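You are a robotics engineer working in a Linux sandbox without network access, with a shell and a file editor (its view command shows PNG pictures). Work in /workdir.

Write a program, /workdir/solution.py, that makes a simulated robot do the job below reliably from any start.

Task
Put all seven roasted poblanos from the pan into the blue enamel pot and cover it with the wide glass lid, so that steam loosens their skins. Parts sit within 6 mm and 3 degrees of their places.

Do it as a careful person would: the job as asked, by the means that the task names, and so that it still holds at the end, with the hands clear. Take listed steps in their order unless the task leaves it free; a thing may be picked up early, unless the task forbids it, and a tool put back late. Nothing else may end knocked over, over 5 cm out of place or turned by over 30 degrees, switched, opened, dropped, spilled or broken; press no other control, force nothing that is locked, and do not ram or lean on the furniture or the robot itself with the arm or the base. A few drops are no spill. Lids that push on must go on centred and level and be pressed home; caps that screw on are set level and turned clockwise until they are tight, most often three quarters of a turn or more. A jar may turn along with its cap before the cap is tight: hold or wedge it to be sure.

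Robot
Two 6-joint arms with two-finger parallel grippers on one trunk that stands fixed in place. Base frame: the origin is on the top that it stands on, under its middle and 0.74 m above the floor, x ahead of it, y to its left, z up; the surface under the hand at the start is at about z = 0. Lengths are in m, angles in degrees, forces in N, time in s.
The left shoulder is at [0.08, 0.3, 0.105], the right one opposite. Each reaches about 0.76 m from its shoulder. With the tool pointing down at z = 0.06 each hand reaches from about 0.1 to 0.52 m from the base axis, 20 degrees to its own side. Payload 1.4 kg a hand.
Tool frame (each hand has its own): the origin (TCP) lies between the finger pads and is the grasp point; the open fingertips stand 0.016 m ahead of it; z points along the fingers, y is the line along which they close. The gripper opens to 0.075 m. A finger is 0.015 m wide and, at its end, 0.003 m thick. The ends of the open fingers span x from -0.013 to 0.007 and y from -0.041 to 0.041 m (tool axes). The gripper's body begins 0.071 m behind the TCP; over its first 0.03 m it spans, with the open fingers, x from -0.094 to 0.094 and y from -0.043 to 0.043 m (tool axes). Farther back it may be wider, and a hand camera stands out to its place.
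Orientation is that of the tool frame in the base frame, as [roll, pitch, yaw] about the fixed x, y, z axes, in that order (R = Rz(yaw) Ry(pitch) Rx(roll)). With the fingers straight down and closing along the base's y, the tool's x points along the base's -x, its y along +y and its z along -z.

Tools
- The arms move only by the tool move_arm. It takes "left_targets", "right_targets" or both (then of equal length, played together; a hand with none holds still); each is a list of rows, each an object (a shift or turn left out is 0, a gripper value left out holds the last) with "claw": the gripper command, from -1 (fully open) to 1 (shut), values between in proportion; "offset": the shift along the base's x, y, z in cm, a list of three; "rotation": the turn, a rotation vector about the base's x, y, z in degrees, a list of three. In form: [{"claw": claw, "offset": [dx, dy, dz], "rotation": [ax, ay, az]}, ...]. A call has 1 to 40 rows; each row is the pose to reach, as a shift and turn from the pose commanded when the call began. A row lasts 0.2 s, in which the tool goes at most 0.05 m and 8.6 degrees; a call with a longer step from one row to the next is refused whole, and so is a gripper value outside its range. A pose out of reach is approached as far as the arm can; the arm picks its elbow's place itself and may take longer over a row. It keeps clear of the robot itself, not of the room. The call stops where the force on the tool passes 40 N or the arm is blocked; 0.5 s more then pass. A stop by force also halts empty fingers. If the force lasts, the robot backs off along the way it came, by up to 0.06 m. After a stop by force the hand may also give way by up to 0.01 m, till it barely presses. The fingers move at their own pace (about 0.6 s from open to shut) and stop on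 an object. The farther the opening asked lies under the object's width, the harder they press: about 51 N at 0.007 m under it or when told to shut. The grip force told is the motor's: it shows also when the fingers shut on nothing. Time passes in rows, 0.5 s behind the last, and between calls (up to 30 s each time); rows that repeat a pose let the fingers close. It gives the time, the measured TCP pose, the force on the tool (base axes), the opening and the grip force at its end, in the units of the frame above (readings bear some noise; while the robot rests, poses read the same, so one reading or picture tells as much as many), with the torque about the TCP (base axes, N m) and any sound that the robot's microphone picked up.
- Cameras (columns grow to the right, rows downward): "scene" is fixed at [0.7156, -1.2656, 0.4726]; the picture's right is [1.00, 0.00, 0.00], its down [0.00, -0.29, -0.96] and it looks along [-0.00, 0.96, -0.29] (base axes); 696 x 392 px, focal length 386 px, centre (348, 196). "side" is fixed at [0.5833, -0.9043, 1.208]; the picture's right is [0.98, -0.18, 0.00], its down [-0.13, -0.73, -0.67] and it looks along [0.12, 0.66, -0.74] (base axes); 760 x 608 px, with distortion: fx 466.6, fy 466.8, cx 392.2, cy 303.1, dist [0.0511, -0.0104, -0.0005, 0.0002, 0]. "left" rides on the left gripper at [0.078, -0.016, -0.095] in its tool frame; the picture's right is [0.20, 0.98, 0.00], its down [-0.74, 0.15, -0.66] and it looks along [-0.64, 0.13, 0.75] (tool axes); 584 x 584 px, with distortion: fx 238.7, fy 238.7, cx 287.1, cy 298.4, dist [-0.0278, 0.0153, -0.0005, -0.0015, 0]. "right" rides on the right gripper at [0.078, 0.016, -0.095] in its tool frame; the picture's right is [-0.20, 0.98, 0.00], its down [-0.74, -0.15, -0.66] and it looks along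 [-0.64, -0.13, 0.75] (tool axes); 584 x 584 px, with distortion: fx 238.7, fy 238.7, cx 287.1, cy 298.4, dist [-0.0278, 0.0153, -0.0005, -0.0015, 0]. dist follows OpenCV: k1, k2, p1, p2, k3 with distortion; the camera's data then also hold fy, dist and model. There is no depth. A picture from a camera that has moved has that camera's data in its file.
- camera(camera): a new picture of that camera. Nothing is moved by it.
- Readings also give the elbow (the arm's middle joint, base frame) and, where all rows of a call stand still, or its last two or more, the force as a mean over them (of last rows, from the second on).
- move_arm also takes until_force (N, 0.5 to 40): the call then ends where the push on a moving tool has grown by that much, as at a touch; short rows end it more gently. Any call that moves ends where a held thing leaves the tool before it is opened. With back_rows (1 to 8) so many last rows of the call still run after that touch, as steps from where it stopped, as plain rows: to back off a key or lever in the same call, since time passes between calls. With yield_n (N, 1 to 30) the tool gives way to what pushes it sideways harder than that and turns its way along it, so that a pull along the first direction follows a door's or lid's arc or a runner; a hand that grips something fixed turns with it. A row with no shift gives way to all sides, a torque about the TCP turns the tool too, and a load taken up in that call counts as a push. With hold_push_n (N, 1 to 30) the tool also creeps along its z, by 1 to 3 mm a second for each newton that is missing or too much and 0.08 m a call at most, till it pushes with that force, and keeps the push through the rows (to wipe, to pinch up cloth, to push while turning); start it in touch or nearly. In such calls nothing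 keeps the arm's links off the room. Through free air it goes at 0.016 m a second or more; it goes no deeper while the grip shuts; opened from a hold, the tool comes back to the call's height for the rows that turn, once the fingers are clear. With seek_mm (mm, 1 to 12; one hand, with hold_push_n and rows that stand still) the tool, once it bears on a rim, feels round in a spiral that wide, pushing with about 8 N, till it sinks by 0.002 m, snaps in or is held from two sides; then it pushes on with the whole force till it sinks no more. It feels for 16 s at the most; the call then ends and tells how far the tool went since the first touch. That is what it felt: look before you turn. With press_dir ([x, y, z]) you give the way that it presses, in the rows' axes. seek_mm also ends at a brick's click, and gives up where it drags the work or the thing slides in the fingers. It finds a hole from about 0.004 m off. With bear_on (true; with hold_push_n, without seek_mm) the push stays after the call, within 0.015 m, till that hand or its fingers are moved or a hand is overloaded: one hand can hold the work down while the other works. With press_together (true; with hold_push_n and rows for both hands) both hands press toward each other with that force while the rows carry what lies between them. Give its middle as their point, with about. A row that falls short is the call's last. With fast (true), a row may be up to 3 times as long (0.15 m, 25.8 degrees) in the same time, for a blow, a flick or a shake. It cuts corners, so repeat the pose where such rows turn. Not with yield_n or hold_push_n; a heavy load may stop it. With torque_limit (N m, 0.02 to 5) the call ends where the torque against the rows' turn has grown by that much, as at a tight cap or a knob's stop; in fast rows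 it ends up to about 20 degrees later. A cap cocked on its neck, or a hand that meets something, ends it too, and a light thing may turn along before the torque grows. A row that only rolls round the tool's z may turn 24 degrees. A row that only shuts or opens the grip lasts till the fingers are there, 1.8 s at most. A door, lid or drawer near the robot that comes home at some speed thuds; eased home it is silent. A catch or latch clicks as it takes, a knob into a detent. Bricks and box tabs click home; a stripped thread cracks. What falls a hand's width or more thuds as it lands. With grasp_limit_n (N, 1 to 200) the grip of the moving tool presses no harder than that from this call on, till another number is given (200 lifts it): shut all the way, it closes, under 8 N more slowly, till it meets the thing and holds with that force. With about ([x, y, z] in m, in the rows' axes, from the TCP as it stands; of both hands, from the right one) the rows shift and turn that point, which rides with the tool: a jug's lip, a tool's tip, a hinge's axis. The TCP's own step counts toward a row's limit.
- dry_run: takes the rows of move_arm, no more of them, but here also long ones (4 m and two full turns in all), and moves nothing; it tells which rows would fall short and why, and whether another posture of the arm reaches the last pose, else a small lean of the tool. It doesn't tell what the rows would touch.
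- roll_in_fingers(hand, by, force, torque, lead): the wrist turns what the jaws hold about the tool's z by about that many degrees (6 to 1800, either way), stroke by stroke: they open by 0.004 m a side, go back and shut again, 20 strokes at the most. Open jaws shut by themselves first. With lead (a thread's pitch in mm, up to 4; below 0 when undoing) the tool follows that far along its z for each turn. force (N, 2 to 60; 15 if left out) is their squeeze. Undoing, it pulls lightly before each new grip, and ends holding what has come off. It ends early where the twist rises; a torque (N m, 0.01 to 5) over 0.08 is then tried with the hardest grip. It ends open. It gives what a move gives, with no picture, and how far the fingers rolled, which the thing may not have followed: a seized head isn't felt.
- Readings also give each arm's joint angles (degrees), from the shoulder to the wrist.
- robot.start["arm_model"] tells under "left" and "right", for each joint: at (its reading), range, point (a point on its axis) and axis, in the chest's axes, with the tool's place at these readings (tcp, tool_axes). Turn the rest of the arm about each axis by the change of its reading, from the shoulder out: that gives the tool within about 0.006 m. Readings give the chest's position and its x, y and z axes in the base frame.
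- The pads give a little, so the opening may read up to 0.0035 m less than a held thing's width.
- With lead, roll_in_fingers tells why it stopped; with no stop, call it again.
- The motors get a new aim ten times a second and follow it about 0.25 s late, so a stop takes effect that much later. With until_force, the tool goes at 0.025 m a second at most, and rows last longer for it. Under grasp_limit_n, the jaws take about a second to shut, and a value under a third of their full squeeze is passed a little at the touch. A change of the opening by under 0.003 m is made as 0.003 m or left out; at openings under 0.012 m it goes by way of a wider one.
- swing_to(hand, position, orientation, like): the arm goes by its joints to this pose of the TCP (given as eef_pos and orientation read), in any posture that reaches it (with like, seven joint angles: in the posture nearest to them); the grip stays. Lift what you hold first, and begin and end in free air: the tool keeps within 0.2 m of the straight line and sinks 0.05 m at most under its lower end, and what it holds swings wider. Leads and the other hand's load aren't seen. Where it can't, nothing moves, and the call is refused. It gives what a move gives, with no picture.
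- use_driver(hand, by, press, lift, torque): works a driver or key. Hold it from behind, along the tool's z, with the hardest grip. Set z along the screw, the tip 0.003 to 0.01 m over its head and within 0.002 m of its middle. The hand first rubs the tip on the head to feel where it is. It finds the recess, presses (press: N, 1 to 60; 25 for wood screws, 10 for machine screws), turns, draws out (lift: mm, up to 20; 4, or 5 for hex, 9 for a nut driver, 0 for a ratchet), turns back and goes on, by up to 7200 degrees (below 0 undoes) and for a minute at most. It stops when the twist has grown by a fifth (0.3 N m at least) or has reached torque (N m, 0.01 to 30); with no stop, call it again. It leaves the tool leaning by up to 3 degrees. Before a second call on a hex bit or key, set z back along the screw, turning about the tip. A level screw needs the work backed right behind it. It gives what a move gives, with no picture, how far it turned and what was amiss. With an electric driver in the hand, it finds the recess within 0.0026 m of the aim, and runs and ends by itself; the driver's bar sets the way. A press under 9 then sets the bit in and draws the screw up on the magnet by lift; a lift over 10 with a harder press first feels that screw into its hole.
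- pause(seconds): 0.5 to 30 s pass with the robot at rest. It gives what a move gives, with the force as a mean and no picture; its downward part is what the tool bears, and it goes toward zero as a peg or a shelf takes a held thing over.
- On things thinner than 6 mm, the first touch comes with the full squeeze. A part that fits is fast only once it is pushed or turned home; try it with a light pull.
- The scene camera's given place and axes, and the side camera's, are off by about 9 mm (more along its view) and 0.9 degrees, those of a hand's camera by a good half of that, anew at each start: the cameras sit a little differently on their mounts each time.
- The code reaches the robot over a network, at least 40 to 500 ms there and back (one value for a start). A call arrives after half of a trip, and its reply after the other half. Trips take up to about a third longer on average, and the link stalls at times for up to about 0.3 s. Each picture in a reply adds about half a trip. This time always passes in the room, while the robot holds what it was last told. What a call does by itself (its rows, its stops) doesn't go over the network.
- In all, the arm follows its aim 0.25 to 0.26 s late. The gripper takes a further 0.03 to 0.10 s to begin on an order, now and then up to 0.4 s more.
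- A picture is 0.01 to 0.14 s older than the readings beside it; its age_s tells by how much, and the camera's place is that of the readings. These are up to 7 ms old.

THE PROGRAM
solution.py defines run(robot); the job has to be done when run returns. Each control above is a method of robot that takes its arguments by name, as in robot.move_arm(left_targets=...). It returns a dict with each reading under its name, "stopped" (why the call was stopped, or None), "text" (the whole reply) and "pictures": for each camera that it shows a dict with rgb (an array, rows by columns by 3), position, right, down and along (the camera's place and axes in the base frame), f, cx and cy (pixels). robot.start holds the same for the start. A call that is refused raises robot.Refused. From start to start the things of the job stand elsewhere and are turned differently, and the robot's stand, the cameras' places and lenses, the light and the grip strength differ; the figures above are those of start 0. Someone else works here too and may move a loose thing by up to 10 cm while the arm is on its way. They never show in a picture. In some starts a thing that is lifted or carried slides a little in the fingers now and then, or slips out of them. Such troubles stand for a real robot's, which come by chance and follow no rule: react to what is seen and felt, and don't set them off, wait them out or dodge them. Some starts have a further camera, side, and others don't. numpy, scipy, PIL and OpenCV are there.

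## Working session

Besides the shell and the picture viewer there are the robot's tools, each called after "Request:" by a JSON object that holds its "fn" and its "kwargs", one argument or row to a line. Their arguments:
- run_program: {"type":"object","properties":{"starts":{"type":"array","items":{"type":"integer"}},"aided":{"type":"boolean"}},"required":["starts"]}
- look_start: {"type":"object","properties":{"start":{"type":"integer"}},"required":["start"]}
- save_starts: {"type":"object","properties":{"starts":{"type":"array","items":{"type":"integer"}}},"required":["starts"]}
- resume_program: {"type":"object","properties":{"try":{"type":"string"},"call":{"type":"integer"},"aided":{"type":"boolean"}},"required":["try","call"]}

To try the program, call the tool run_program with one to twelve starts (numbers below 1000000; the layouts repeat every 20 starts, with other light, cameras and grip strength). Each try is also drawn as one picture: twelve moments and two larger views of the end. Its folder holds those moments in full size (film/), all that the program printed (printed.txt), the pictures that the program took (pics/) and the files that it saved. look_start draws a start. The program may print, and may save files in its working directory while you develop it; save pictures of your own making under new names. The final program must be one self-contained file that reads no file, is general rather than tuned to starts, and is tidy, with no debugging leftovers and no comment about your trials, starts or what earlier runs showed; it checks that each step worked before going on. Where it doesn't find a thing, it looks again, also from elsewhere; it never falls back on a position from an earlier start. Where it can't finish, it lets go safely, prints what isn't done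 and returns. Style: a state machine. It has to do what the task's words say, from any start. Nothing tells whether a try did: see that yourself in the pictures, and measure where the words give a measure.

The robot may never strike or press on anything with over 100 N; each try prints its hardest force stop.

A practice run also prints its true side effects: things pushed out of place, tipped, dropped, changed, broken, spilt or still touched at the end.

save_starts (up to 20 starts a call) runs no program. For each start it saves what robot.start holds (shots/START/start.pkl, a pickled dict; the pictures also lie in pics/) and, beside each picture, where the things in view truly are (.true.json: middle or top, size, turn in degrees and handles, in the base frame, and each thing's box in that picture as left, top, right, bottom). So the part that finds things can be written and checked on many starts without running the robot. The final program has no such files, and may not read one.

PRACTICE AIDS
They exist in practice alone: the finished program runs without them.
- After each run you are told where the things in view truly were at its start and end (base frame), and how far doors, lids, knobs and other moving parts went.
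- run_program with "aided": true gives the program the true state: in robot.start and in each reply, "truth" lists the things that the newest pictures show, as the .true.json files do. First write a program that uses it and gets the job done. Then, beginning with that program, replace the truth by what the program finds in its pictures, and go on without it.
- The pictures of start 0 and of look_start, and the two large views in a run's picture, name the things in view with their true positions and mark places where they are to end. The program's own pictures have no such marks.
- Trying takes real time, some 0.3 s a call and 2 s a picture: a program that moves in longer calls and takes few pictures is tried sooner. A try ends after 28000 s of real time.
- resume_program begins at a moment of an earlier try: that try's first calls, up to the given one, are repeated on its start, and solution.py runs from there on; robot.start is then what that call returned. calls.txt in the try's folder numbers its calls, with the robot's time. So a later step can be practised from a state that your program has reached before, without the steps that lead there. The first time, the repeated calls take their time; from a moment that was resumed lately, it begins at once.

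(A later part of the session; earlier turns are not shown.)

```bash
cd /workdir/dev; ls; cat build.sh; wc -l p*.py; cat p0_const.py p1_geom.py
```

```text
all_left.png
all_right.png
all_scene.png
all_side.png
base0.py
build.sh
cam0.py
collect1.py
crop.py
exp1.py
final.py
findview.py
kin.py
lib.py
moved.py
o5.txt
old_p5.txt
old_p6.txt
p0_const.py
p1_geom.py
p2_fit.py
p3_shapes.py
p4_find.py
p5_arm.py
p6_job.py
potmv.py
regr.py
show.py
summ.py
sv.py
t1.py
t2.py
t3.py
t4.py
t5.py
t6.py
t7.py
t8.py
t_rel.py
t_sv.py
t_vp.py
v.png
v2.png
wrap.py
#!/bin/bash
cd /workdir/dev; cat p0_const.py p1_geom.py p2_fit.py p3_shapes.py p4_find.py p5_arm.py p6_job.py > final.py
if [ "$1" = final ]; then cp final.py ../solution.py; else cat final.py wrap.py > ../solution.py; fi
python -m py_compile ../solution.py && python -m pyflakes final.py 2>/dev/null; true
   23 p0_const.py
  181 p1_geom.py
  131 p2_fit.py
   86 p3_shapes.py
  217 p4_find.py
  216 p5_arm.py
  451 p6_job.py
   10 potmv.py
 1315 total
"""Puts seven poblanos from the pan into the blue pot and covers it with the glass lid.

The right hand carries the poblanos. The left hand sets the lid on while the right hand's camera
watches. Everything is found with the hand cameras. Lengths are in metres, angles in radians.
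"""
from collections import Counter
from itertools import product

import cv2
import numpy as np
from scipy import ndimage
from scipy.optimize import least_squares
from scipy.spatial.transform import Rotation

POBLANOS = 7
PAN_FLOOR, POBLANO_MIDDLE, POBLANO_TOP = 0.004, 0.02, 0.037
POT_RADIUS, POT_HEIGHT, HANDLE_REACH = 0.142, 0.110, 0.178
LID_RADIUS, BAND_HEIGHT, SEAT_HEIGHT = 0.145, 0.0118, 0.102
KNOB_RADIUS, KNOB_HEIGHT = 0.0195, 0.052
OPEN_WIDTH, FINGERTIP = 0.075, 0.016
GENTLE_GRIP, FIRM_GRIP = 7, 200
POBLANO_TRAVEL, LID_TRAVEL = 0.185, 0.207
UP = np.array([0.0, 0.0, 1.0])


# ---------------------------------------------------------------- geometry

def turn(rotvec):
    return Rotation.from_rotvec(rotvec).as_matrix()


def turn_between(start, end):
    return Rotation.from_matrix(end @ start.T).as_rotvec()


def unit(v):
    return v / np.maximum(np.linalg.norm(v, axis=-1, keepdims=True), 1e-12)


def heading(angle):
    return np.array([np.cos(angle), np.sin(angle), 0.0])


def wrapped(angle, period=2 * np.pi):
    return (angle + period / 2) % period - period / 2


def apart(a, b):
    """Distance as seen from above."""
    return np.linalg.norm(np.asarray(a)[..., :2] - np.asarray(b)[..., :2], axis=-1)


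def at_height(point, height):
    return np.array([point[0], point[1], height])


def circle(centre, radius, height, count=12):
    return at_height(centre, height) + radius * np.array([heading(2 * np.pi * i / count) for i in range(count)])


def fingers_down(yaw):
    """Tool axes with the fingers straight down and the camera facing `yaw`."""
    return turn(yaw * UP) @ np.diag([-1.0, 1.0, -1.0])


def leant(axes, lean, toward):
    """Tool axes tipped so that the fingers point more to the side `toward`."""
    return turn(lean * np.cross(heading(toward), UP)) @ axes


def facing(axes):
    return np.arctan2(axes[1, 1], axes[0, 1]) - np.pi / 2


class View:
    """A picture and the camera that took it."""

    def __init__(self, rgb, eye, axes, matrix, dist, hidden=None):
        self.rgb, self.eye, self.axes, self.matrix, self.dist = rgb, eye, axes, matrix, dist
        self.hidden = np.zeros(rgb.shape[:2], np.uint8) if hidden is None else hidden

    @classmethod
    def of(cls, picture):
        axes = np.array([picture["right"], picture["down"], picture["along"]], float).T
        matrix = np.array([[picture["f"], 0, picture["cx"]],
                           [0, picture.get("fy", picture["f"]), picture["cy"]], [0, 0, 1.0]])
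        return cls(np.asarray(picture["rgb"]), np.array(picture["position"], float),
                   Rotation.from_matrix(axes).as_matrix(), matrix,
                   np.array(picture.get("dist", np.zeros(5)), float))

    def placed(self, eye, axes):
        return View(self.rgb, eye, axes, self.matrix, self.dist, self.hidden)

    def without(self, mask):
        return View(self.rgb, self.eye, self.axes, self.matrix, self.dist, self.hidden | mask)

    def project(self, points):
        """Pixels of points; those behind or far beside the camera land far outside."""
        local = (np.asarray(points) - self.eye) @ self.axes
        depth = np.maximum(local[..., 2], 1e-6)
        x, y = local[..., 0] / depth, local[..., 1] / depth
        r2 = x * x + y * y
        lost = r2 > 4.0
        r2 = np.minimum(r2, 4.0)
        k1, k2, p1, p2, k3 = self.dist
        radial = 1 + r2 * (k1 + r2 * (k2 + r2 * k3))
        pixels = np.stack([x * radial + 2 * p1 * x * y + p2 * (r2 + 2 * x * x),
                           y * radial + p1 * (r2 + 2 * y * y) + 2 * p2 * x * y], -1)
        pixels = pixels * np.diag(self.matrix)[:2] + self.matrix[:2, 2]
        pixels[lost] = -5000.0
        return pixels

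    def rays(self, pixels):
        flat = cv2.undistortPoints(np.asarray(pixels, float).reshape(-1, 1, 2), self.matrix, self.dist)
        flat = flat.reshape(-1, 2)
        return unit(np.c_[flat, np.ones(len(flat))] @ self.axes.T)

    def inside(self, pixels, border=0):
        rows, cols = self.rgb.shape[:2]
        return ((pixels[..., 0] >= border) & (pixels[..., 0] <= cols - 1 - border)
                & (pixels[..., 1] >= border) & (pixels[..., 1] <= rows - 1 - border))


def sample(image, pixels, outside=None):
    """Values of an image at a two-dimensional grid of pixels."""
    grid = np.ascontiguousarray(pixels, np.float32)
    if outside is None:
        return cv2.remap(image, grid, None, cv2.INTER_LINEAR, borderMode=cv2.BORDER_REPLICATE)
    return cv2.remap(image, grid, None, cv2.INTER_LINEAR, borderMode=cv2.BORDER_CONSTANT,
                     borderValue=outside)


class Chain:
    """Kinematics of one arm's six joints.

    `skew` (about the three wrist axes) and `rise` say how the tool truly lies against its readings.
    """

    MARGIN = np.radians(3.5)
    STRAIGHT_ELBOW = np.radians(34)

    def __init__(self, start, side):
        model = start["arm_model"][side]
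        self.used = [i for i, (low, high) in enumerate(model["range"]) if high > low]
        chest = np.array(start["chest position"], float)
        self.home = np.radians(model["at"])[self.used]
        self.points = np.array(model["point"])[self.used] + chest
        self.axes = unit(np.array(model["axis"])[self.used])
        self.tcp = np.array(model["tcp"]) + chest
        self.tool = Rotation.from_matrix(np.array(model["tool_axes"]).T).as_matrix()
        limits = np.radians(model["range"])[self.used].T
        self.low, self.high = limits[0] + self.MARGIN, limits[1] - self.MARGIN
        self.low[2] = self.STRAIGHT_ELBOW
        self.skew, self.rise = np.zeros(3), 0.0

    def links(self, joints):
        turned, shift = np.eye(3), np.zeros(3)
        points, axes = [], []
        for point, axis, step in zip(self.points, self.axes, turn(self.axes * (joints - self.home)[:, None])):
            points.append(turned @ point + shift)
            axes.append(turned @ axis)
            shift = shift + turned @ (point - step @ point)
            turned = turned @ step
        return (turned @ self.tcp + shift + self.rise * UP, turn(self.skew @ axes[3:]) @ turned @ self.tool,
                np.array(points), np.array(axes))

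    def pose(self, joints):
        return self.links(joints)[:2]

    def bearing(self, point):
        return np.arctan2(point[1] - self.points[0, 1], point[0] - self.points[0, 0])

    def solve(self, position, axes, seed=None, free=False):
        """Joints for a pose, or None if it is out of reach. `free` ignores the joints' limits."""
        if seed is None:
            seed = self.seed(position, axes)
        joints = np.array(seed, float)
        for _ in range(40):
            at, tool, points, joint_axes = self.links(joints)
            error = np.r_[position - at, 0.2 * turn_between(tool, axes)]
            if np.linalg.norm(error) < 2e-5:
                break
            jacobian = np.vstack([np.cross(joint_axes, at - points).T, 0.2 * joint_axes.T])
            step = np.linalg.solve(jacobian.T @ jacobian + 2e-5 * np.eye(6), jacobian.T @ error)
            joints += step * min(1.0, 0.4 / np.abs(step).max())
            if joints[2] < 0.3:
                break
        if free:
            return joints
        joints[5] = wrapped(joints[5])
        within = np.all(joints >= self.low) and np.all(joints <= self.high)
        return joints if within and np.linalg.norm(error) < 1e-3 else None

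    def seed(self, position, axes):
        bearing, up = self.bearing(position), np.sign(self.axes[0, 2])
        return np.array([up * bearing, 0.4, 1.3, 1.2, np.pi / 2, -up * wrapped(facing(axes) - bearing)])

    def leaning(self, position, axes):
        """Joints that reach a position with the least outward lean from the given axes, or None."""
        for lean in np.radians(np.arange(0, 56, 2.5)):
            joints = self.solve(position, leant(axes, lean, self.bearing(position)))
            if joints is not None:
                return joints
        return None
```

```bash
cd /workdir/dev; cat p2_fit.py p3_shapes.py
```

```text
# ---------------------------------------------------------------- fitting outlines to edges

def brightness(colour):
    return colour.mean(-1)


def blueness(colour):
    red, green, blue = np.moveaxis(colour, -1, 0)
    return (blue - np.maximum(red, green)) / (blue + 12.0)


def greenness(colour):
    return (colour[..., 1] - colour[..., 0]) / (colour[..., 1] + 12.0)


def ramp(value, low, high):
    return np.clip((value - low) / (high - low), 0.0, 1.0)


def dark_inside(inner, outer):
    return ramp(np.log((brightness(outer) + 8) / (brightness(inner) + 8)), 0.05, 0.45)


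def blue_inside(inner, outer):
    return ramp(blueness(inner) - blueness(outer), 0.05, 0.3)


def blue_outside(inner, outer):
    return blue_inside(outer, inner)


def any_contrast(inner, outer):
    return ramp(np.linalg.norm(inner - outer, axis=-1) / (brightness(inner + outer) + 30), 0.02, 0.14)


def steel_inside(inner, outer):
    tinted = ramp(greenness(outer) - greenness(inner), 0.01, 0.08)
    return any_contrast(inner, outer) * ramp(blueness(inner), 0.3, 0.15) * (0.6 + 0.4 * tinted)


def steel_outside(inner, outer):
    return steel_inside(outer, inner)


def find_edges(view, pixels, normals, raters, reach):
    """Edges across an outline: for each its outline point, its distance in pixels and a rating."""
    steps = np.arange(-reach - 3, reach + 3.01, 0.5)
    image = view.rgb.astype(np.float32)
    along = normals @ np.array([[0.0, 1.0], [-1.0, 0.0]])
    grid = pixels[:, None] + steps[:, None] * normals[:, None]
    profile = np.mean([sample(image, grid + k * along[:, None]) for k in (-1.5, -0.5, 0.5, 1.5)], axis=0)
    slope = np.linalg.norm(ndimage.gaussian_filter1d(profile, 1.5, axis=1, order=1), axis=2)
    left, middle, right = slope[:, 4:-6], slope[:, 5:-5], slope[:, 6:-4]
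    point, step = np.nonzero((middle > left) & (middle >= right) & (middle > 0.8))
    left, middle, right = left[point, step], middle[point, step], right[point, step]
    step = step + 5
    distance = steps[step] + 0.25 * (left - right) / (left - 2 * middle + right)
    inner = profile[point, step - 3] + profile[point, step - 4]
    outer = profile[point, step + 3] + profile[point, step + 4]
    rating = np.zeros(len(point))
    for rater in set(raters):
        mine = raters[point] == rater
        rating[mine] = rater(inner[mine] / 2, outer[mine] / 2)
    good = (rating > 0.1) & view.inside(pixels[point] + distance[:, None] * normals[point], 2)
    return point[good], distance[good], rating[good]


def best_shift(slopes, prior, edges, width):
    """The change of parameters that lays most outline points on edges, by sampling and reweighting."""
    point, distance, rating = edges
    count, size = slopes.shape
    rows = slopes[point]
    first = np.flatnonzero(np.r_[True, np.diff(point) > 0])

    def merit(shifts):
        fit = rating * np.exp(-0.5 * ((shifts @ rows.T - distance) / width) ** 2)
        return np.maximum.reduceat(fit, first, axis=1).sum(1) - 0.004 * count * ((shifts - prior) ** 2).sum(1)

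    def polish(shift):
        for spread in (2.0, 1.5, 1.0, 1.0, 1.0):
            weight = 0.5 * rating * np.exp(-0.5 * ((rows @ shift - distance) / (spread * width)) ** 2)
            shift = np.linalg.solve((rows.T * weight) @ rows + np.eye(size), rows.T @ (weight * distance) + prior)
        return shift

    picks = np.random.default_rng(0).choice(len(point), (3000, size), p=rating ** 2 / (rating ** 2).sum())
    picked = rows[picks]
    guesses = np.linalg.solve(picked.transpose(0, 2, 1) @ picked + np.eye(size),
                              picked.transpose(0, 2, 1) @ distance[picks][..., None] + prior[:, None])[..., 0]
    leaders = guesses[np.argsort(-merit(guesses))[:12]]
    shifts = np.array([polish(shift) for shift in [np.zeros(size), *leaders]])
    return shifts[np.argmax(merit(shifts))]


def fit_outline(views, outline, guess, spread, reach):
    """Fits the parameters of an outline to the edges in one or more pictures taken alike.

    `outline(parameters)` gives pixels, outward normals and an edge rater for each point.
    Returns the parameters, the share of the visible outline that lies on edges, and the share
    of the outline that is visible.
    """
    guess, spread = np.array(guess, float), np.array(spread, float)
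    values = guess.copy()
    for stage_reach, width in ((reach, 1.5), (7, 0.9), (3, 0.7), (2, None)):
        pixels, normals, raters = outline(values)
        seen = views[0].inside(pixels, 3) & (sample(views[0].hidden, pixels[None], 1)[0] == 0)
        if seen.sum() < 15:
            return values, 0.0, 0.0
        found = [find_edges(view, pixels[seen], normals[seen], raters[seen], stage_reach) for view in views]
        point, distance, rating = (np.concatenate(part) for part in zip(*found))
        if len(point) < 15:
            return values, 0.0, seen.mean()
        if width is None:
            support = np.zeros(seen.sum())
            np.maximum.at(support, point, np.minimum(2 * rating, 1.0) * (np.abs(distance) < 1.2))
            return values, support.mean(), seen.mean()
        slopes = np.array([((outline(values + 1e-3 * step)[0] - pixels) * normals).sum(1)[seen] / 1e-3
                           for step in np.diag(spread)]).T
        order = np.argsort(point, kind="stable")
        values = values + spread * best_shift(np.clip(slopes, -300, 300), (guess - values) / spread,
                                              (point[order], distance[order], rating[order]), width)


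def projected(view, points, tangents, outward):
    """Pixels and outward picture normals of points on a curve."""
    pixels = view.project(points)
    along = unit(view.project(points + 1e-4 * tangents) - pixels)
    normals = along @ np.array([[0.0, 1.0], [-1.0, 0.0]])
    side = np.sign(((view.project(points + 1e-4 * outward) - pixels) * normals).sum(1))
    return pixels, normals * side[:, None]


# ---------------------------------------------------------------- outlines of fingers, pot and lid

FULL_CIRCLE = np.linspace(0, 2 * np.pi, 72, endpoint=False)
FINGER_EDGES = [
    ((-0.0080, 0.0373, 0.011), (-0.0499, 0.0398, -0.035), (0, -1, 0), 16),
    ((0.0066, 0.0407, 0.012), (0.0066, 0.0446, -0.010), (0, 1, 0), 8),
    ((0.0066, 0.0465, -0.016), (0.0066, 0.0589, -0.046), (0, 1, 0), 12),
    ((0.0056, 0.0390, 0.016), (0.0056, 0.0402, 0.016), (0, 0, 1), 3),
]


def joined(parts):
    return tuple(np.concatenate(column) for column in zip(*parts))


def line_edge(view, start, end, outward, count, rater):
    points = np.linspace(start, end, count)
    return (*projected(view, points, unit(np.subtract(end, start)), np.asarray(outward)), np.full(count, rater))


def ring_edge(view, centre, tilt, ring, side, rater, angles=FULL_CIRCLE):
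    """The outer (side 1) or inner (side -1) contour of a ring given as radius, height and bead radius."""
    radius, height, bead = ring
    radial = np.c_[np.cos(angles), np.sin(angles), 0 * angles] @ tilt.T
    tangents = np.cross(tilt[:, 2], radial)
    core = centre + radius * radial + height * tilt[:, 2]
    outward = side * unit(np.cross(core - view.eye, tangents))
    return (*projected(view, core + bead * outward, tangents, outward), np.full(len(angles), rater))


def facing_arc(view, centre, tilt, radius):
    """Direction and half the angle of the side of a cylinder that faces the camera."""
    x, y, _ = (view.eye - centre) @ tilt
    return np.arctan2(y, x), np.arccos(min(radius / np.hypot(x, y), 0.999))


def finger_outline(view):
    mirrors = (np.array([1, 1, 1]), np.array([1, -1, 1]))
    return joined(line_edge(view, start * mirror, end * mirror, outward * mirror, count, dark_inside)
                  for mirror in mirrors for start, end, outward, count in FINGER_EDGES)


class Round:
    """The place of a round thing: the middle of its foot and its tilt about x and y."""

    def __init__(self, values, support=0.0):
        self.values, self.support = np.array(values, float), support
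        self.centre = self.values[:3]
        self.tilt = turn([self.values[3], self.values[4], 0.0])
        self.slant = np.hypot(*self.values[3:])

    def at(self, height):
        return self.centre + height * self.tilt[:, 2]


def pot_outline(view, pot, wall=True, rim=True):
    centre, tilt = pot.centre, pot.tilt
    middle, half = facing_arc(view, centre, tilt, POT_RADIUS)
    parts = []
    if rim:
        parts.append(ring_edge(view, centre, tilt, (POT_RADIUS - 0.0006, POT_HEIGHT, 0), 1, blue_inside))
    if rim and wall:
        parts.append(ring_edge(view, centre, tilt, (POT_RADIUS + 0.002, POT_HEIGHT - 0.002, 0), 1, blue_outside,
                               middle + half * np.linspace(-0.9, 0.9, 24)))
    if wall:
        parts.append(ring_edge(view, centre, tilt, (POT_RADIUS - 0.018, 0.018, 0.018), 1, blue_inside,
                               middle + half * np.linspace(-0.9, 0.9, 40)))
        for outward in (tilt @ heading(middle - half), tilt @ heading(middle + half)):
            parts.append(line_edge(view, pot.at(0.02) + POT_RADIUS * outward, pot.at(0.08) + POT_RADIUS * outward,
                                   outward, 8, blue_inside))
    return joined(parts)


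def lid_outline(view, lid, knob=True):
    centre, tilt = lid.centre, lid.tilt
    middle, half = facing_arc(view, centre, tilt, KNOB_RADIUS)
    parts = [ring_edge(view, centre, tilt, (LID_RADIUS, BAND_HEIGHT, 0), 1, steel_inside, middle + FULL_CIRCLE[9:-8]),
             ring_edge(view, centre, tilt, (0.1303, BAND_HEIGHT, 0), 1, steel_outside, middle + FULL_CIRCLE)]
    if knob:
        parts.append(ring_edge(view, centre, tilt, (KNOB_RADIUS - 0.003, 0.057, 0.003), 1, dark_inside,
                               middle + np.pi + (np.pi - half) * np.linspace(-1, 1, 20)))
        parts.append(ring_edge(view, centre, tilt, (KNOB_RADIUS - 0.0015, 0.047, 0.0015), 1, dark_inside,
                               middle + half * np.array([-1, -0.85, -0.7, -0.55, 0.55, 0.7, 0.85, 1])))
    return joined(parts)
```

```bash
cd /workdir/dev; cat p4_find.py
```

```text
# ---------------------------------------------------------------- finding things in a picture

CELL = 0.002


def disc(diameter):
    size = 2 * int(diameter / CELL / 2) + 1
    return cv2.getStructuringElement(cv2.MORPH_ELLIPSE, (size, size))


def square_grid(centre, reach, height, cell=CELL):
    steps = np.arange(-reach, reach + cell / 2, cell)
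    x, y = np.meshgrid(centre[0] + steps, centre[1] + steps, indexing="ij")
    return np.dstack([x, y, np.full_like(x, height)])


def cover(mask, pixels, margin):
    """Marks the convex hull of some pixels in a mask."""
    hull = cv2.convexHull(np.clip(pixels, -3000, 3000).astype(np.int32))
    cv2.fillConvexPoly(mask, hull, 1)
    cv2.polylines(mask, [hull], True, 1, 2 * margin)


def hand_mask(view, width, laden):
    """What the gripper, and a poblano if it is `laden`, hide from its own camera (given in tool axes)."""
    mask = np.zeros(view.rgb.shape[:2], np.uint8)
    finger = np.array([[-0.006, 0, 0.017], [0.007, 0, 0.017], [0.007, 0.004, 0.017], [0.007, 0.008, -0.012],
                       [0.007, 0.024, -0.05], [-0.052, 0, -0.036], [-0.07, 0, -0.06], [-0.07, 0.024, -0.06]])
    for side in (1, -1):
        cover(mask, view.project((finger + [0, width / 2, 0]) * [1, side, 1]), 3)
    if laden:
        cover(mask, view.project(np.r_[circle([0, 0], 1, 0) * [0.062, 0.03, 0], circle([0, 0], 1, 0.018) * [0.05, 0.02, 1]]), 6)
    mask[400:] = 1
    return mask


def pot_mask(view, pot):
    mask = np.zeros(view.rgb.shape[:2], np.uint8)
    rim = (POT_RADIUS + 0.004) * np.c_[np.cos(FULL_CIRCLE), np.sin(FULL_CIRCLE), 0 * FULL_CIRCLE] @ pot.tilt.T
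    pixels = view.project(np.r_[pot.at(0.01) + rim, pot.at(POT_HEIGHT) + rim])
    pixels = pixels[pixels[:, 0] > -4000]
    if len(pixels) > 2:
        cover(mask, pixels, 1)
    return mask


def locate_pot(view):
    """The place on the table where an upright pot would cover the blue of the picture best, or None."""
    rows, cols = np.mgrid[3:400:7, 3:view.rgb.shape[1]:7].reshape(2, -1)
    rays = view.rays(np.c_[cols, rows])
    useful = (view.hidden[rows, cols] == 0) & (rays[:, 2] < -0.15)
    colour = cv2.blur(view.rgb, (5, 5))[rows, cols][useful].astype(np.float32)
    vote = ramp(blueness(colour), 0.15, 0.35) - 0.35
    slope = (rays[useful, :2] / -rays[useful, 2:]).astype(np.float32)
    top, span = view.eye[:2] + slope * (view.eye[2] - POT_HEIGHT), slope * POT_HEIGHT
    best = np.array([0.35, 0.0])
    for reach, cell in ((0.48, 0.04), (0.04, 0.008)):
        places = square_grid(best, reach, 0, cell)[..., :2].reshape(-1, 2)
        offset = (places[:, None] - top).astype(np.float32)
        share = np.clip((offset * span).sum(2) / ((span ** 2).sum(1) + 1e-9), 0, 1)
        score = (((offset - share[..., None] * span) ** 2).sum(2) < POT_RADIUS ** 2) @ vote
        best = places[np.argmax(score)]
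    return np.r_[best, 0.0] if score.max() > 25 else None


def fit_pot(view, guess):
    wall = apart(view.eye, guess) > POT_RADIUS + 0.025
    values, support, seen = fit_outline([view], lambda values: pot_outline(view, Round(values), wall),
                                        [*guess, 0, 0], [0.02, 0.02, 0.015, 0.05, 0.05], 35)
    pot = Round(values, support)
    return pot if support > 0.6 and seen > 0.4 and pot.slant < 0.17 and abs(values[2]) < 0.045 else None


def find_pot(view, guess=None):
    pot = None if guess is None else fit_pot(view, guess)
    if pot is None:
        guess = locate_pot(view)
        pot = None if guess is None else fit_pot(view, guess)
    return pot


def refit_pot_wall(view, pot):
    """The pot again, by its foot and wall alone, where the lid hides its rim."""
    def moved(shift):
        return Round(np.r_[pot.centre + pot.tilt[:, :2] @ shift, pot.values[3:]])

    shift, support, seen = fit_outline([view], lambda shift: pot_outline(view, moved(shift), rim=False),
                                       [0, 0], [0.015, 0.015], 25)
    return moved(shift) if support > 0.65 and seen > 0.4 else None


def handle_direction(view, pot):
    """The direction of the pot's handles, or None if neither shows."""
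    bars = np.array([[pot.at(0.095) + pot.tilt @ (0.172 * heading(angle) + along * heading(angle + np.pi / 2))
                      for along in np.linspace(-0.025, 0.025, 9)] for angle in FULL_CIRCLE])
    pixels = view.project(bars)
    blue = cv2.dilate((blueness(view.rgb.astype(np.float32)) > 0.3).astype(np.float32), np.ones((5, 5)))
    votes = (sample(blue, pixels, 0) * (sample(cv2.dilate(pot_mask(view, pot), np.ones((7, 7))), pixels, 1) == 0))
    total = votes.sum(1) @ np.exp(2j * FULL_CIRCLE)
    return np.angle(total) / 2 if abs(total) > 8 else None


def fit_lid(view, guess, knob=True):
    values, support, seen = fit_outline([view], lambda values: lid_outline(view, Round(values), knob),
                                        guess, [0.02, 0.02, 0.02, 0.06, 0.06], 35)
    lid = Round(values, support)
    return lid if support > 0.55 and seen > 0.4 and np.linalg.norm(lid.centre - view.eye) < 0.62 else None


def lid_guesses(view, pixel, pot_centre):
    """How a lid whose knob shows at this pixel may lie: on the table, on the pot or leaning on it."""
    ray = view.rays(pixel)[0]
    for height, slant, nearest, farthest in ((0.0, 0.0, 0.25, 1.0), (POT_HEIGHT, 0.0, 0.0, 0.16),
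                                             (0.055, 0.42, 0.15, 0.32), (0.08, 0.62, 0.13, 0.28)):
        knob = view.eye + ray * (height + KNOB_HEIGHT * np.cos(slant) - view.eye[2]) / ray[2]
        outward = unit(at_height(knob - pot_centre, 0))
        tilt = slant * np.cross(UP, outward)
        if nearest <= apart(knob, pot_centre) <= farthest:
            yield [*(knob - KNOB_HEIGHT * turn(tilt)[:, 2]), *tilt[:2]]


def find_lid(view, centre, pot_centre):
    """The lid near a place: dark spots are tried as its knob."""
    grid = square_grid(centre, 0.3, 0.08, 2 * CELL)
    pixels = view.project(grid)
    light = np.log(brightness(sample(view.rgb, pixels).astype(np.float32)) + 8)
    spot = cv2.GaussianBlur(light, None, 8) - cv2.GaussianBlur(light, None, 3)
    spot[(sample(view.hidden, pixels, 1) > 0) | (np.linalg.norm(grid - view.eye, axis=2) > 0.6)] = 0
    peaks = np.argwhere((spot == ndimage.maximum_filter(spot, 9)) & (spot > 0.06))
    best = None
    for row, col in sorted(peaks, key=lambda peak: -spot[tuple(peak)])[:12]:
        for guess in lid_guesses(view, pixels[row, col], pot_centre):
            lid = fit_lid(view, guess)
            if lid and (best is None or lid.support > best.support):
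                best = lid
        if best and best.support > 0.85:
            break
    return best


class Poblano:
    """Where a poblano lies, where its stem points and how well it matches."""

    OUTLINE = np.array([[-0.055, 0.004], [-0.04, 0.011], [-0.02, 0.018], [0.0, 0.0225],
                        [0.02, 0.0255], [0.032, 0.022], [0.038, 0.012]])

    def __init__(self, centre, angle, match=0.0):
        self.centre, self.angle, self.match = np.array(centre, float), angle, match

    def distance(self, points):
        """How far points lie outside its body, seen from above."""
        offset = np.asarray(points)[..., :2] - self.centre[:2]
        along = offset @ heading(self.angle)[:2]
        across = np.abs(offset @ heading(self.angle + np.pi / 2)[:2])
        side = across - np.interp(along, *self.OUTLINE.T)
        end = np.maximum(self.OUTLINE[0, 0] - along, along - self.OUTLINE[-1, 0])
        return np.minimum(np.maximum(side, end), 0) + np.hypot(np.maximum(side, 0), np.maximum(end, 0))


def charred_map(view, grid):
    """From above: 1 where it is dark or wrinkled like charred skin, -1 where not, 0 where unknown."""
    shade = np.log(brightness(view.rgb.astype(np.float32)) + 10)
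    wrinkles = ramp(cv2.blur(np.abs(ndimage.gaussian_laplace(shade, 1.2)), (5, 5)), 0.008, 0.03)
    wrinkles = cv2.erode(cv2.dilate(wrinkles, np.ones((3, 3))), cv2.getStructuringElement(cv2.MORPH_ELLIPSE, (11, 11)))
    layers = []
    for level in (-0.007, 0.007):
        pixels = view.project(grid + level * UP)
        unknown = sample(view.hidden, pixels, 1) > 0
        colour = sample(cv2.blur(view.rgb, (3, 3)), pixels).astype(np.float32)
        light = colour.max(-1) + 4
        ground = cv2.morphologyEx(np.where(unknown, 0, cv2.medianBlur(light, 5)), cv2.MORPH_CLOSE, disc(0.09)) + 1
        charred = (ramp(light / ground, 0.65, 0.3)
                   + sample(wrinkles, pixels) * ramp(cv2.erode(light, disc(0.009)) / ground, 0.9, 0.6))
        charred = np.minimum(charred, 1) * ramp(blueness(colour), 0.4, 0.25)
        layers.append(np.where(unknown, 0, 2 * charred - 1).astype(np.float32))
    return np.minimum(*layers)


def match_poblanos(charred, grid):
    """The best matches of a poblano's shape in the map, none overlapping another."""
    patch = square_grid([0, 0], 0.068, 0)
    best, best_angle = np.full(charred.shape, -1.0), np.zeros(charred.shape)
    for angle in np.radians(np.arange(0, 360, 5)):
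        distance = Poblano([0, 0, 0], angle).distance(patch)
        body, halo = ramp(distance, 0.001, -0.003), ramp(distance, 0.001, 0.004) * (distance < 0.011)
        score = cv2.filter2D(charred, -1, 0.65 * body / body.sum() - 0.35 * halo / halo.sum(),
                             borderType=cv2.BORDER_CONSTANT)
        best_angle[score > best] = angle
        best = np.maximum(best, score)
    found, taken = [], np.zeros(charred.shape, bool)
    while best.max() > 0.4:
        at = np.unravel_index(np.argmax(best), best.shape)
        poblano = Poblano(grid[at], best_angle[at], best[at])
        distance = poblano.distance(grid)
        best[distance < 0.016] = -1
        if taken[distance < 0].mean() < 0.15:
            taken |= distance < 0
            found.append(poblano)
    return found


def find_poblanos(view, centre, reach):
    grid = square_grid(centre, reach, POBLANO_MIDDLE)
    return match_poblanos(charred_map(view, grid), grid)


def pot_contents(view, pot):
    """A map of the pot's floor about its middle: 1 where something lies, -1 where it is bare, 0 where unseen."""
    grid = square_grid([0, 0], POT_RADIUS, POBLANO_MIDDLE)
    charred = charred_map(view, pot.centre + grid @ pot.tilt.T)
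    eye = (view.eye - pot.centre) @ pot.tilt
    through_mouth = grid + (eye - grid) * (POT_HEIGHT - POBLANO_MIDDLE) / (eye[2] - POBLANO_MIDDLE)
    charred[apart(through_mouth, [0, 0]) > POT_RADIUS - 0.01] = 0
    charred[apart(grid, [0, 0]) > POT_RADIUS - 0.004] = -1
    return cv2.morphologyEx(charred, cv2.MORPH_OPEN, disc(0.011))
```

```bash
cd /workdir/dev; cat p5_arm.py
```

```text
# ---------------------------------------------------------------- one arm

class Trouble(Exception):
    """A move was stopped or cannot be made."""


def gripper_hull(width):
    """Points on the outside of the gripper and its camera, in tool axes."""
    half = width / 2
    edges = [((0.007, half + 0.004, FINGERTIP), (0.007, half + 0.008, -0.012)),
             ((0.007, half + 0.008, -0.012), (0.007, half + 0.026, -0.06)),
             ((-0.008, half + 0.004, FINGERTIP), (-0.075, half + 0.022, -0.06)),
             ((-0.094, 0.045, -0.071), (0.094, 0.045, -0.071)),
             ((-0.094, 0.045, -0.071), (-0.094, 0.045, -0.16)),
             ((0.094, 0.045, -0.071), (0.11, 0.045, -0.12)),
             ((-0.094, 0.0, -0.071), (0.094, 0.0, -0.071))]
    side = np.concatenate([np.linspace(start, end, 7) for start, end in edges])
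    return np.r_[side, side * [1, -1, 1]]


class Arm:
    """Moves by joint angles, allows for the joints' friction and sag, and looks through its camera."""

    def __init__(self, robot, side, travel_height):
        self.robot, self.side, self.travel_height = robot, side, travel_height
        self.told, self.chain = Chain(robot.start, side), Chain(robot.start, side)
        self.doubt = np.eye(3) * 0.05 ** 2
        self.friction = np.radians([0.3, 0.8, 0.75, 0.7, 1.0, 0.85])
        self.sag, self.way = np.zeros(6), np.zeros(6)
        self.read(robot.start)
        self.aim = self.joints
        self.shut, self.taken_at, self.empty_sag = False, None, self.sag
        self.first_view = View.of(robot.start["pictures"][side])
        tcp, axes = self.told.pose(self.joints)
        self.told_mount = self.mount = axes.T @ (self.first_view.eye - tcp), axes.T @ self.first_view.axes

    @property
    def tcp(self):
        return self.chain.pose(self.joints)[0]

    @property
    def axes(self):
        return self.chain.pose(self.joints)[1]

    def read(self, reply):
        axes = Rotation.from_euler("xyz", reply[self.side + "_orientation"], degrees=True).as_matrix()
        angles = np.radians(reply[self.side + "_joint angles"])[self.told.used]
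        self.joints = self.told.solve(np.array(reply[self.side + "_eef_pos"]), axes, angles, free=True)
        self.width = reply[self.side + "_gripper_width"]

    def reach(self, position, axes):
        joints = self.chain.leaning(position, axes)
        if joints is None:
            raise Trouble(f"the {self.side} hand cannot reach {np.round(position, 2)}")
        return joints

    def lean_needed(self, position):
        """How far the fingers must lean outward to get to a position; a right angle if they cannot."""
        joints = self.chain.leaning(position, fingers_down(self.chain.bearing(position)))
        return np.pi / 2 if joints is None else np.arccos(min(-self.chain.pose(joints)[1][2, 2], 1.0))

    def play(self, aims, claw=None, **options):
        """One row for each set of joint angles."""
        start, start_axes = self.told.pose(self.aim)
        rows = [{"offset": (100 * (position - start)).tolist(),
                 "rotation": np.degrees(turn_between(start_axes, axes)).tolist()}
                for position, axes in map(self.told.pose, aims)]
        if claw is not None:
            rows[0]["claw"] = float(claw)
        reply = self.robot.move_arm(**{self.side + "_targets": rows}, **options)
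        self.read(reply)
        self.aim = self.joints if reply["stopped"] else aims[-1]
        if reply["stopped"]:
            raise Trouble(reply["stopped"])

    def eased(self, aims, pace):
        """Rows along a path of joint angles that speed up, go `pace` metres a row and slow down."""
        path = np.concatenate([np.linspace(start, end, 12) for start, end in zip(aims, aims[1:])])
        poses = [self.told.pose(joints) for joints in path]
        length = np.cumsum([0] + [max(np.linalg.norm(b[0] - a[0]), 0.32 * np.linalg.norm(turn_between(a[1], b[1])), 1e-9)
                                  for a, b in zip(poses, poses[1:])])
        rows = np.arange(1, int(np.ceil(length[-1] / pace)) + 3)
        progress = np.cumsum(np.minimum(np.minimum(rows, rows[::-1]), 3))
        return np.array([np.interp(length[-1] * progress / progress[-1], length, joint) for joint in path.T]).T

    def move(self, *goals, pace=0.04, touching=False, **options):
        """Goes through the given joint angles and, in free air, learns from how far it fell short."""
        if not goals:
            return
        aims = [self.aim]
        for start, goal in zip((self.joints, *goals), goals):
            moving = np.abs(goal - start) > 0.002
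            self.way = np.where(moving, np.sign(goal - start), self.way)
            aims.append(goal + self.sag + self.friction * self.way)
        rows = self.eased(aims, pace)
        for first in range(0, len(rows), 39):
            part = rows[first:first + 39]
            self.play([*part, part[-1]], **options)
        if not touching:
            missing = np.clip(goals[-1] - self.joints, -0.04, 0.04) * moving
            self.sag = np.clip(self.sag + 0.5 * missing, -0.035, 0.035)
            self.friction = np.clip(self.friction + 0.2 * missing * self.way, 0.002, 0.025)

    def settle(self, goal, within, **options):
        """Goes to the joint angles and corrects until the TCP is this near."""
        for _ in range(4):
            self.move(goal, **options)
            if np.linalg.norm(self.chain.pose(goal)[0] - self.tcp) < within:
                break

    def touch_down(self, place, axes):
        """Lowers the TCP in small steps, from 3 cm over a place, until the tool rests on something."""
        self.settle(self.reach(place + 0.03 * UP, axes), 0.004, pace=0.012)
        for height in place[2] + np.arange(0.023, -0.03, -0.007):
            before = self.tcp[2]
            self.move(self.reach(at_height(place, height), axes), pace=0.008, touching=True)
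            if self.tcp[2] > max(before - 0.003, height + 0.005):
                break
        self.relax()

    def relax(self):
        """Takes the push off whatever the tool touches."""
        self.way = np.zeros(6)
        self.play(self.eased([self.aim, self.joints + self.sag], 0.01))

    def set_fingers(self, width, force=FIRM_GRIP):
        self.shut = width == 0
        self.play([self.aim] * 4, 1 - 2 * min(width, OPEN_WIDTH) / OPEN_WIDTH, grasp_limit_n=force)

    def grip(self, force):
        """Shuts the fingers and waits until they have come to rest."""
        if not self.shut:
            self.taken_at, self.empty_sag = self.joints, self.sag
        for _ in range(6):
            before = self.width
            self.set_fingers(0.0, force)
            if abs(self.width - before) < 0.0008 and self.width < OPEN_WIDTH - 0.003:
                break

    def holds(self):
        return self.shut and 0.015 < self.width < 0.066

    def let_go(self):
        """Opens without a jolt and draws the fingers back."""
        self.sag = self.empty_sag
        self.relax()
        self.set_fingers(OPEN_WIDTH)
        self.move(self.reach(self.tcp - 0.06 * self.axes[:, 2], self.axes), pace=0.02)

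    def put_back(self):
        """Sets what the fingers hold down where it was taken from."""
        place, axes = self.chain.pose(self.taken_at)
        self.travel(self.reach(at_height(place, self.travel_height), axes), pace=0.02)
        self.touch_down(place, axes)
        self.let_go()

    def look(self):
        view = View.of(self.robot.camera(camera=self.side)["pictures"][self.side])
        axes = view.axes @ self.told_mount[1].T
        self.joints = self.told.solve(view.eye - axes @ self.told_mount[0], axes, self.joints, free=True)
        view = view.without(hand_mask(view.placed(*self.mount), self.width, self.holds()))
        return view.placed(self.tcp + self.axes @ self.mount[0], self.axes @ self.mount[1])

    def calibrate(self):
        """Finds where the camera truly sits from the outline of the open fingers."""
        def mount(values):
            return self.told_mount[0] + values[:3], turn(values[3:]) @ self.told_mount[1]

        views = [self.first_view, self.look()]
        values, support, _ = fit_outline(views, lambda values: finger_outline(views[0].placed(*mount(values))),
                                         np.zeros(6), [0.006] * 3 + [0.008] * 3, 30)
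        if support > 0.5:
            self.mount = mount(values)

    def level_by(self, thing):
        """Corrects the arm's model by a thing that stands level on the table. Gives its corrected place."""
        tcp, _, _, axes = self.chain.links(self.joints)
        effect = np.c_[np.cross(axes[3:], thing.centre - tcp), axes[3:, :2]].T
        tilting = effect[3:]
        gain = self.doubt @ tilting.T @ np.linalg.inv(tilting @ self.doubt @ tilting.T + np.eye(2) * 0.014 ** 2)
        change = -gain @ thing.values[3:]
        self.doubt += np.eye(3) * 0.003 ** 2 - gain @ tilting @ self.doubt
        self.chain.skew = self.chain.skew + change
        return Round(thing.values + effect @ change, thing.support)

    def viewpoint(self, points, eye, floor):
        """Joints that show the points clear of the fingers, from near `eye`, with the hand above `floor`."""
        hull = gripper_hull(OPEN_WIDTH)

        def misfit(joints):
            tcp, axes = self.chain.pose(joints)
            camera = tcp + axes @ self.mount[0]
            x, y, z = ((points - camera) @ axes @ self.mount[1]).T
            across, up = np.arctan2(x, z), np.arctan2(-y, z)
            beyond = np.r_[np.abs(across) - np.radians(46), up - np.radians(48), np.radians(10) - up]
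            return np.r_[np.maximum(beyond, 0) / 0.03, (camera - eye) / 0.04,
                         max(0, floor - tcp[2] - (hull @ axes[2]).min()) / 0.003, 0.5 * (joints[5] - self.joints[5])]

        low, high = self.chain.low, self.chain.high
        swing = self.chain.seed(points.mean(0), np.eye(3))[0]
        fits = [least_squares(misfit, np.clip([swing, -0.1, 1.3, 1.4, np.pi / 2, roll], low + 0.01, high - 0.01),
                              bounds=(low, high), max_nfev=40, ftol=1e-4) for roll in (-1.5, 0, 1.5)]
        return min(fits, key=lambda fit: fit.cost).x

    def ascent(self, height):
        """Joint angles on the way straight up to a height."""
        tcp, axes = self.chain.pose(self.joints)
        steps = int(np.ceil((height - tcp[2] - 0.015) / 0.045))
        way = [self.chain.leaning(at_height(tcp, z), axes) for z in np.linspace(tcp[2], height, max(steps, 0) + 1)[1:]]
        return [joints for joints in way if joints is not None]

    def travel(self, *goals, **options):
        """Goes to the goals, rising first if the hand is low."""
        self.move(*self.ascent(self.travel_height), *goals, **options)
```

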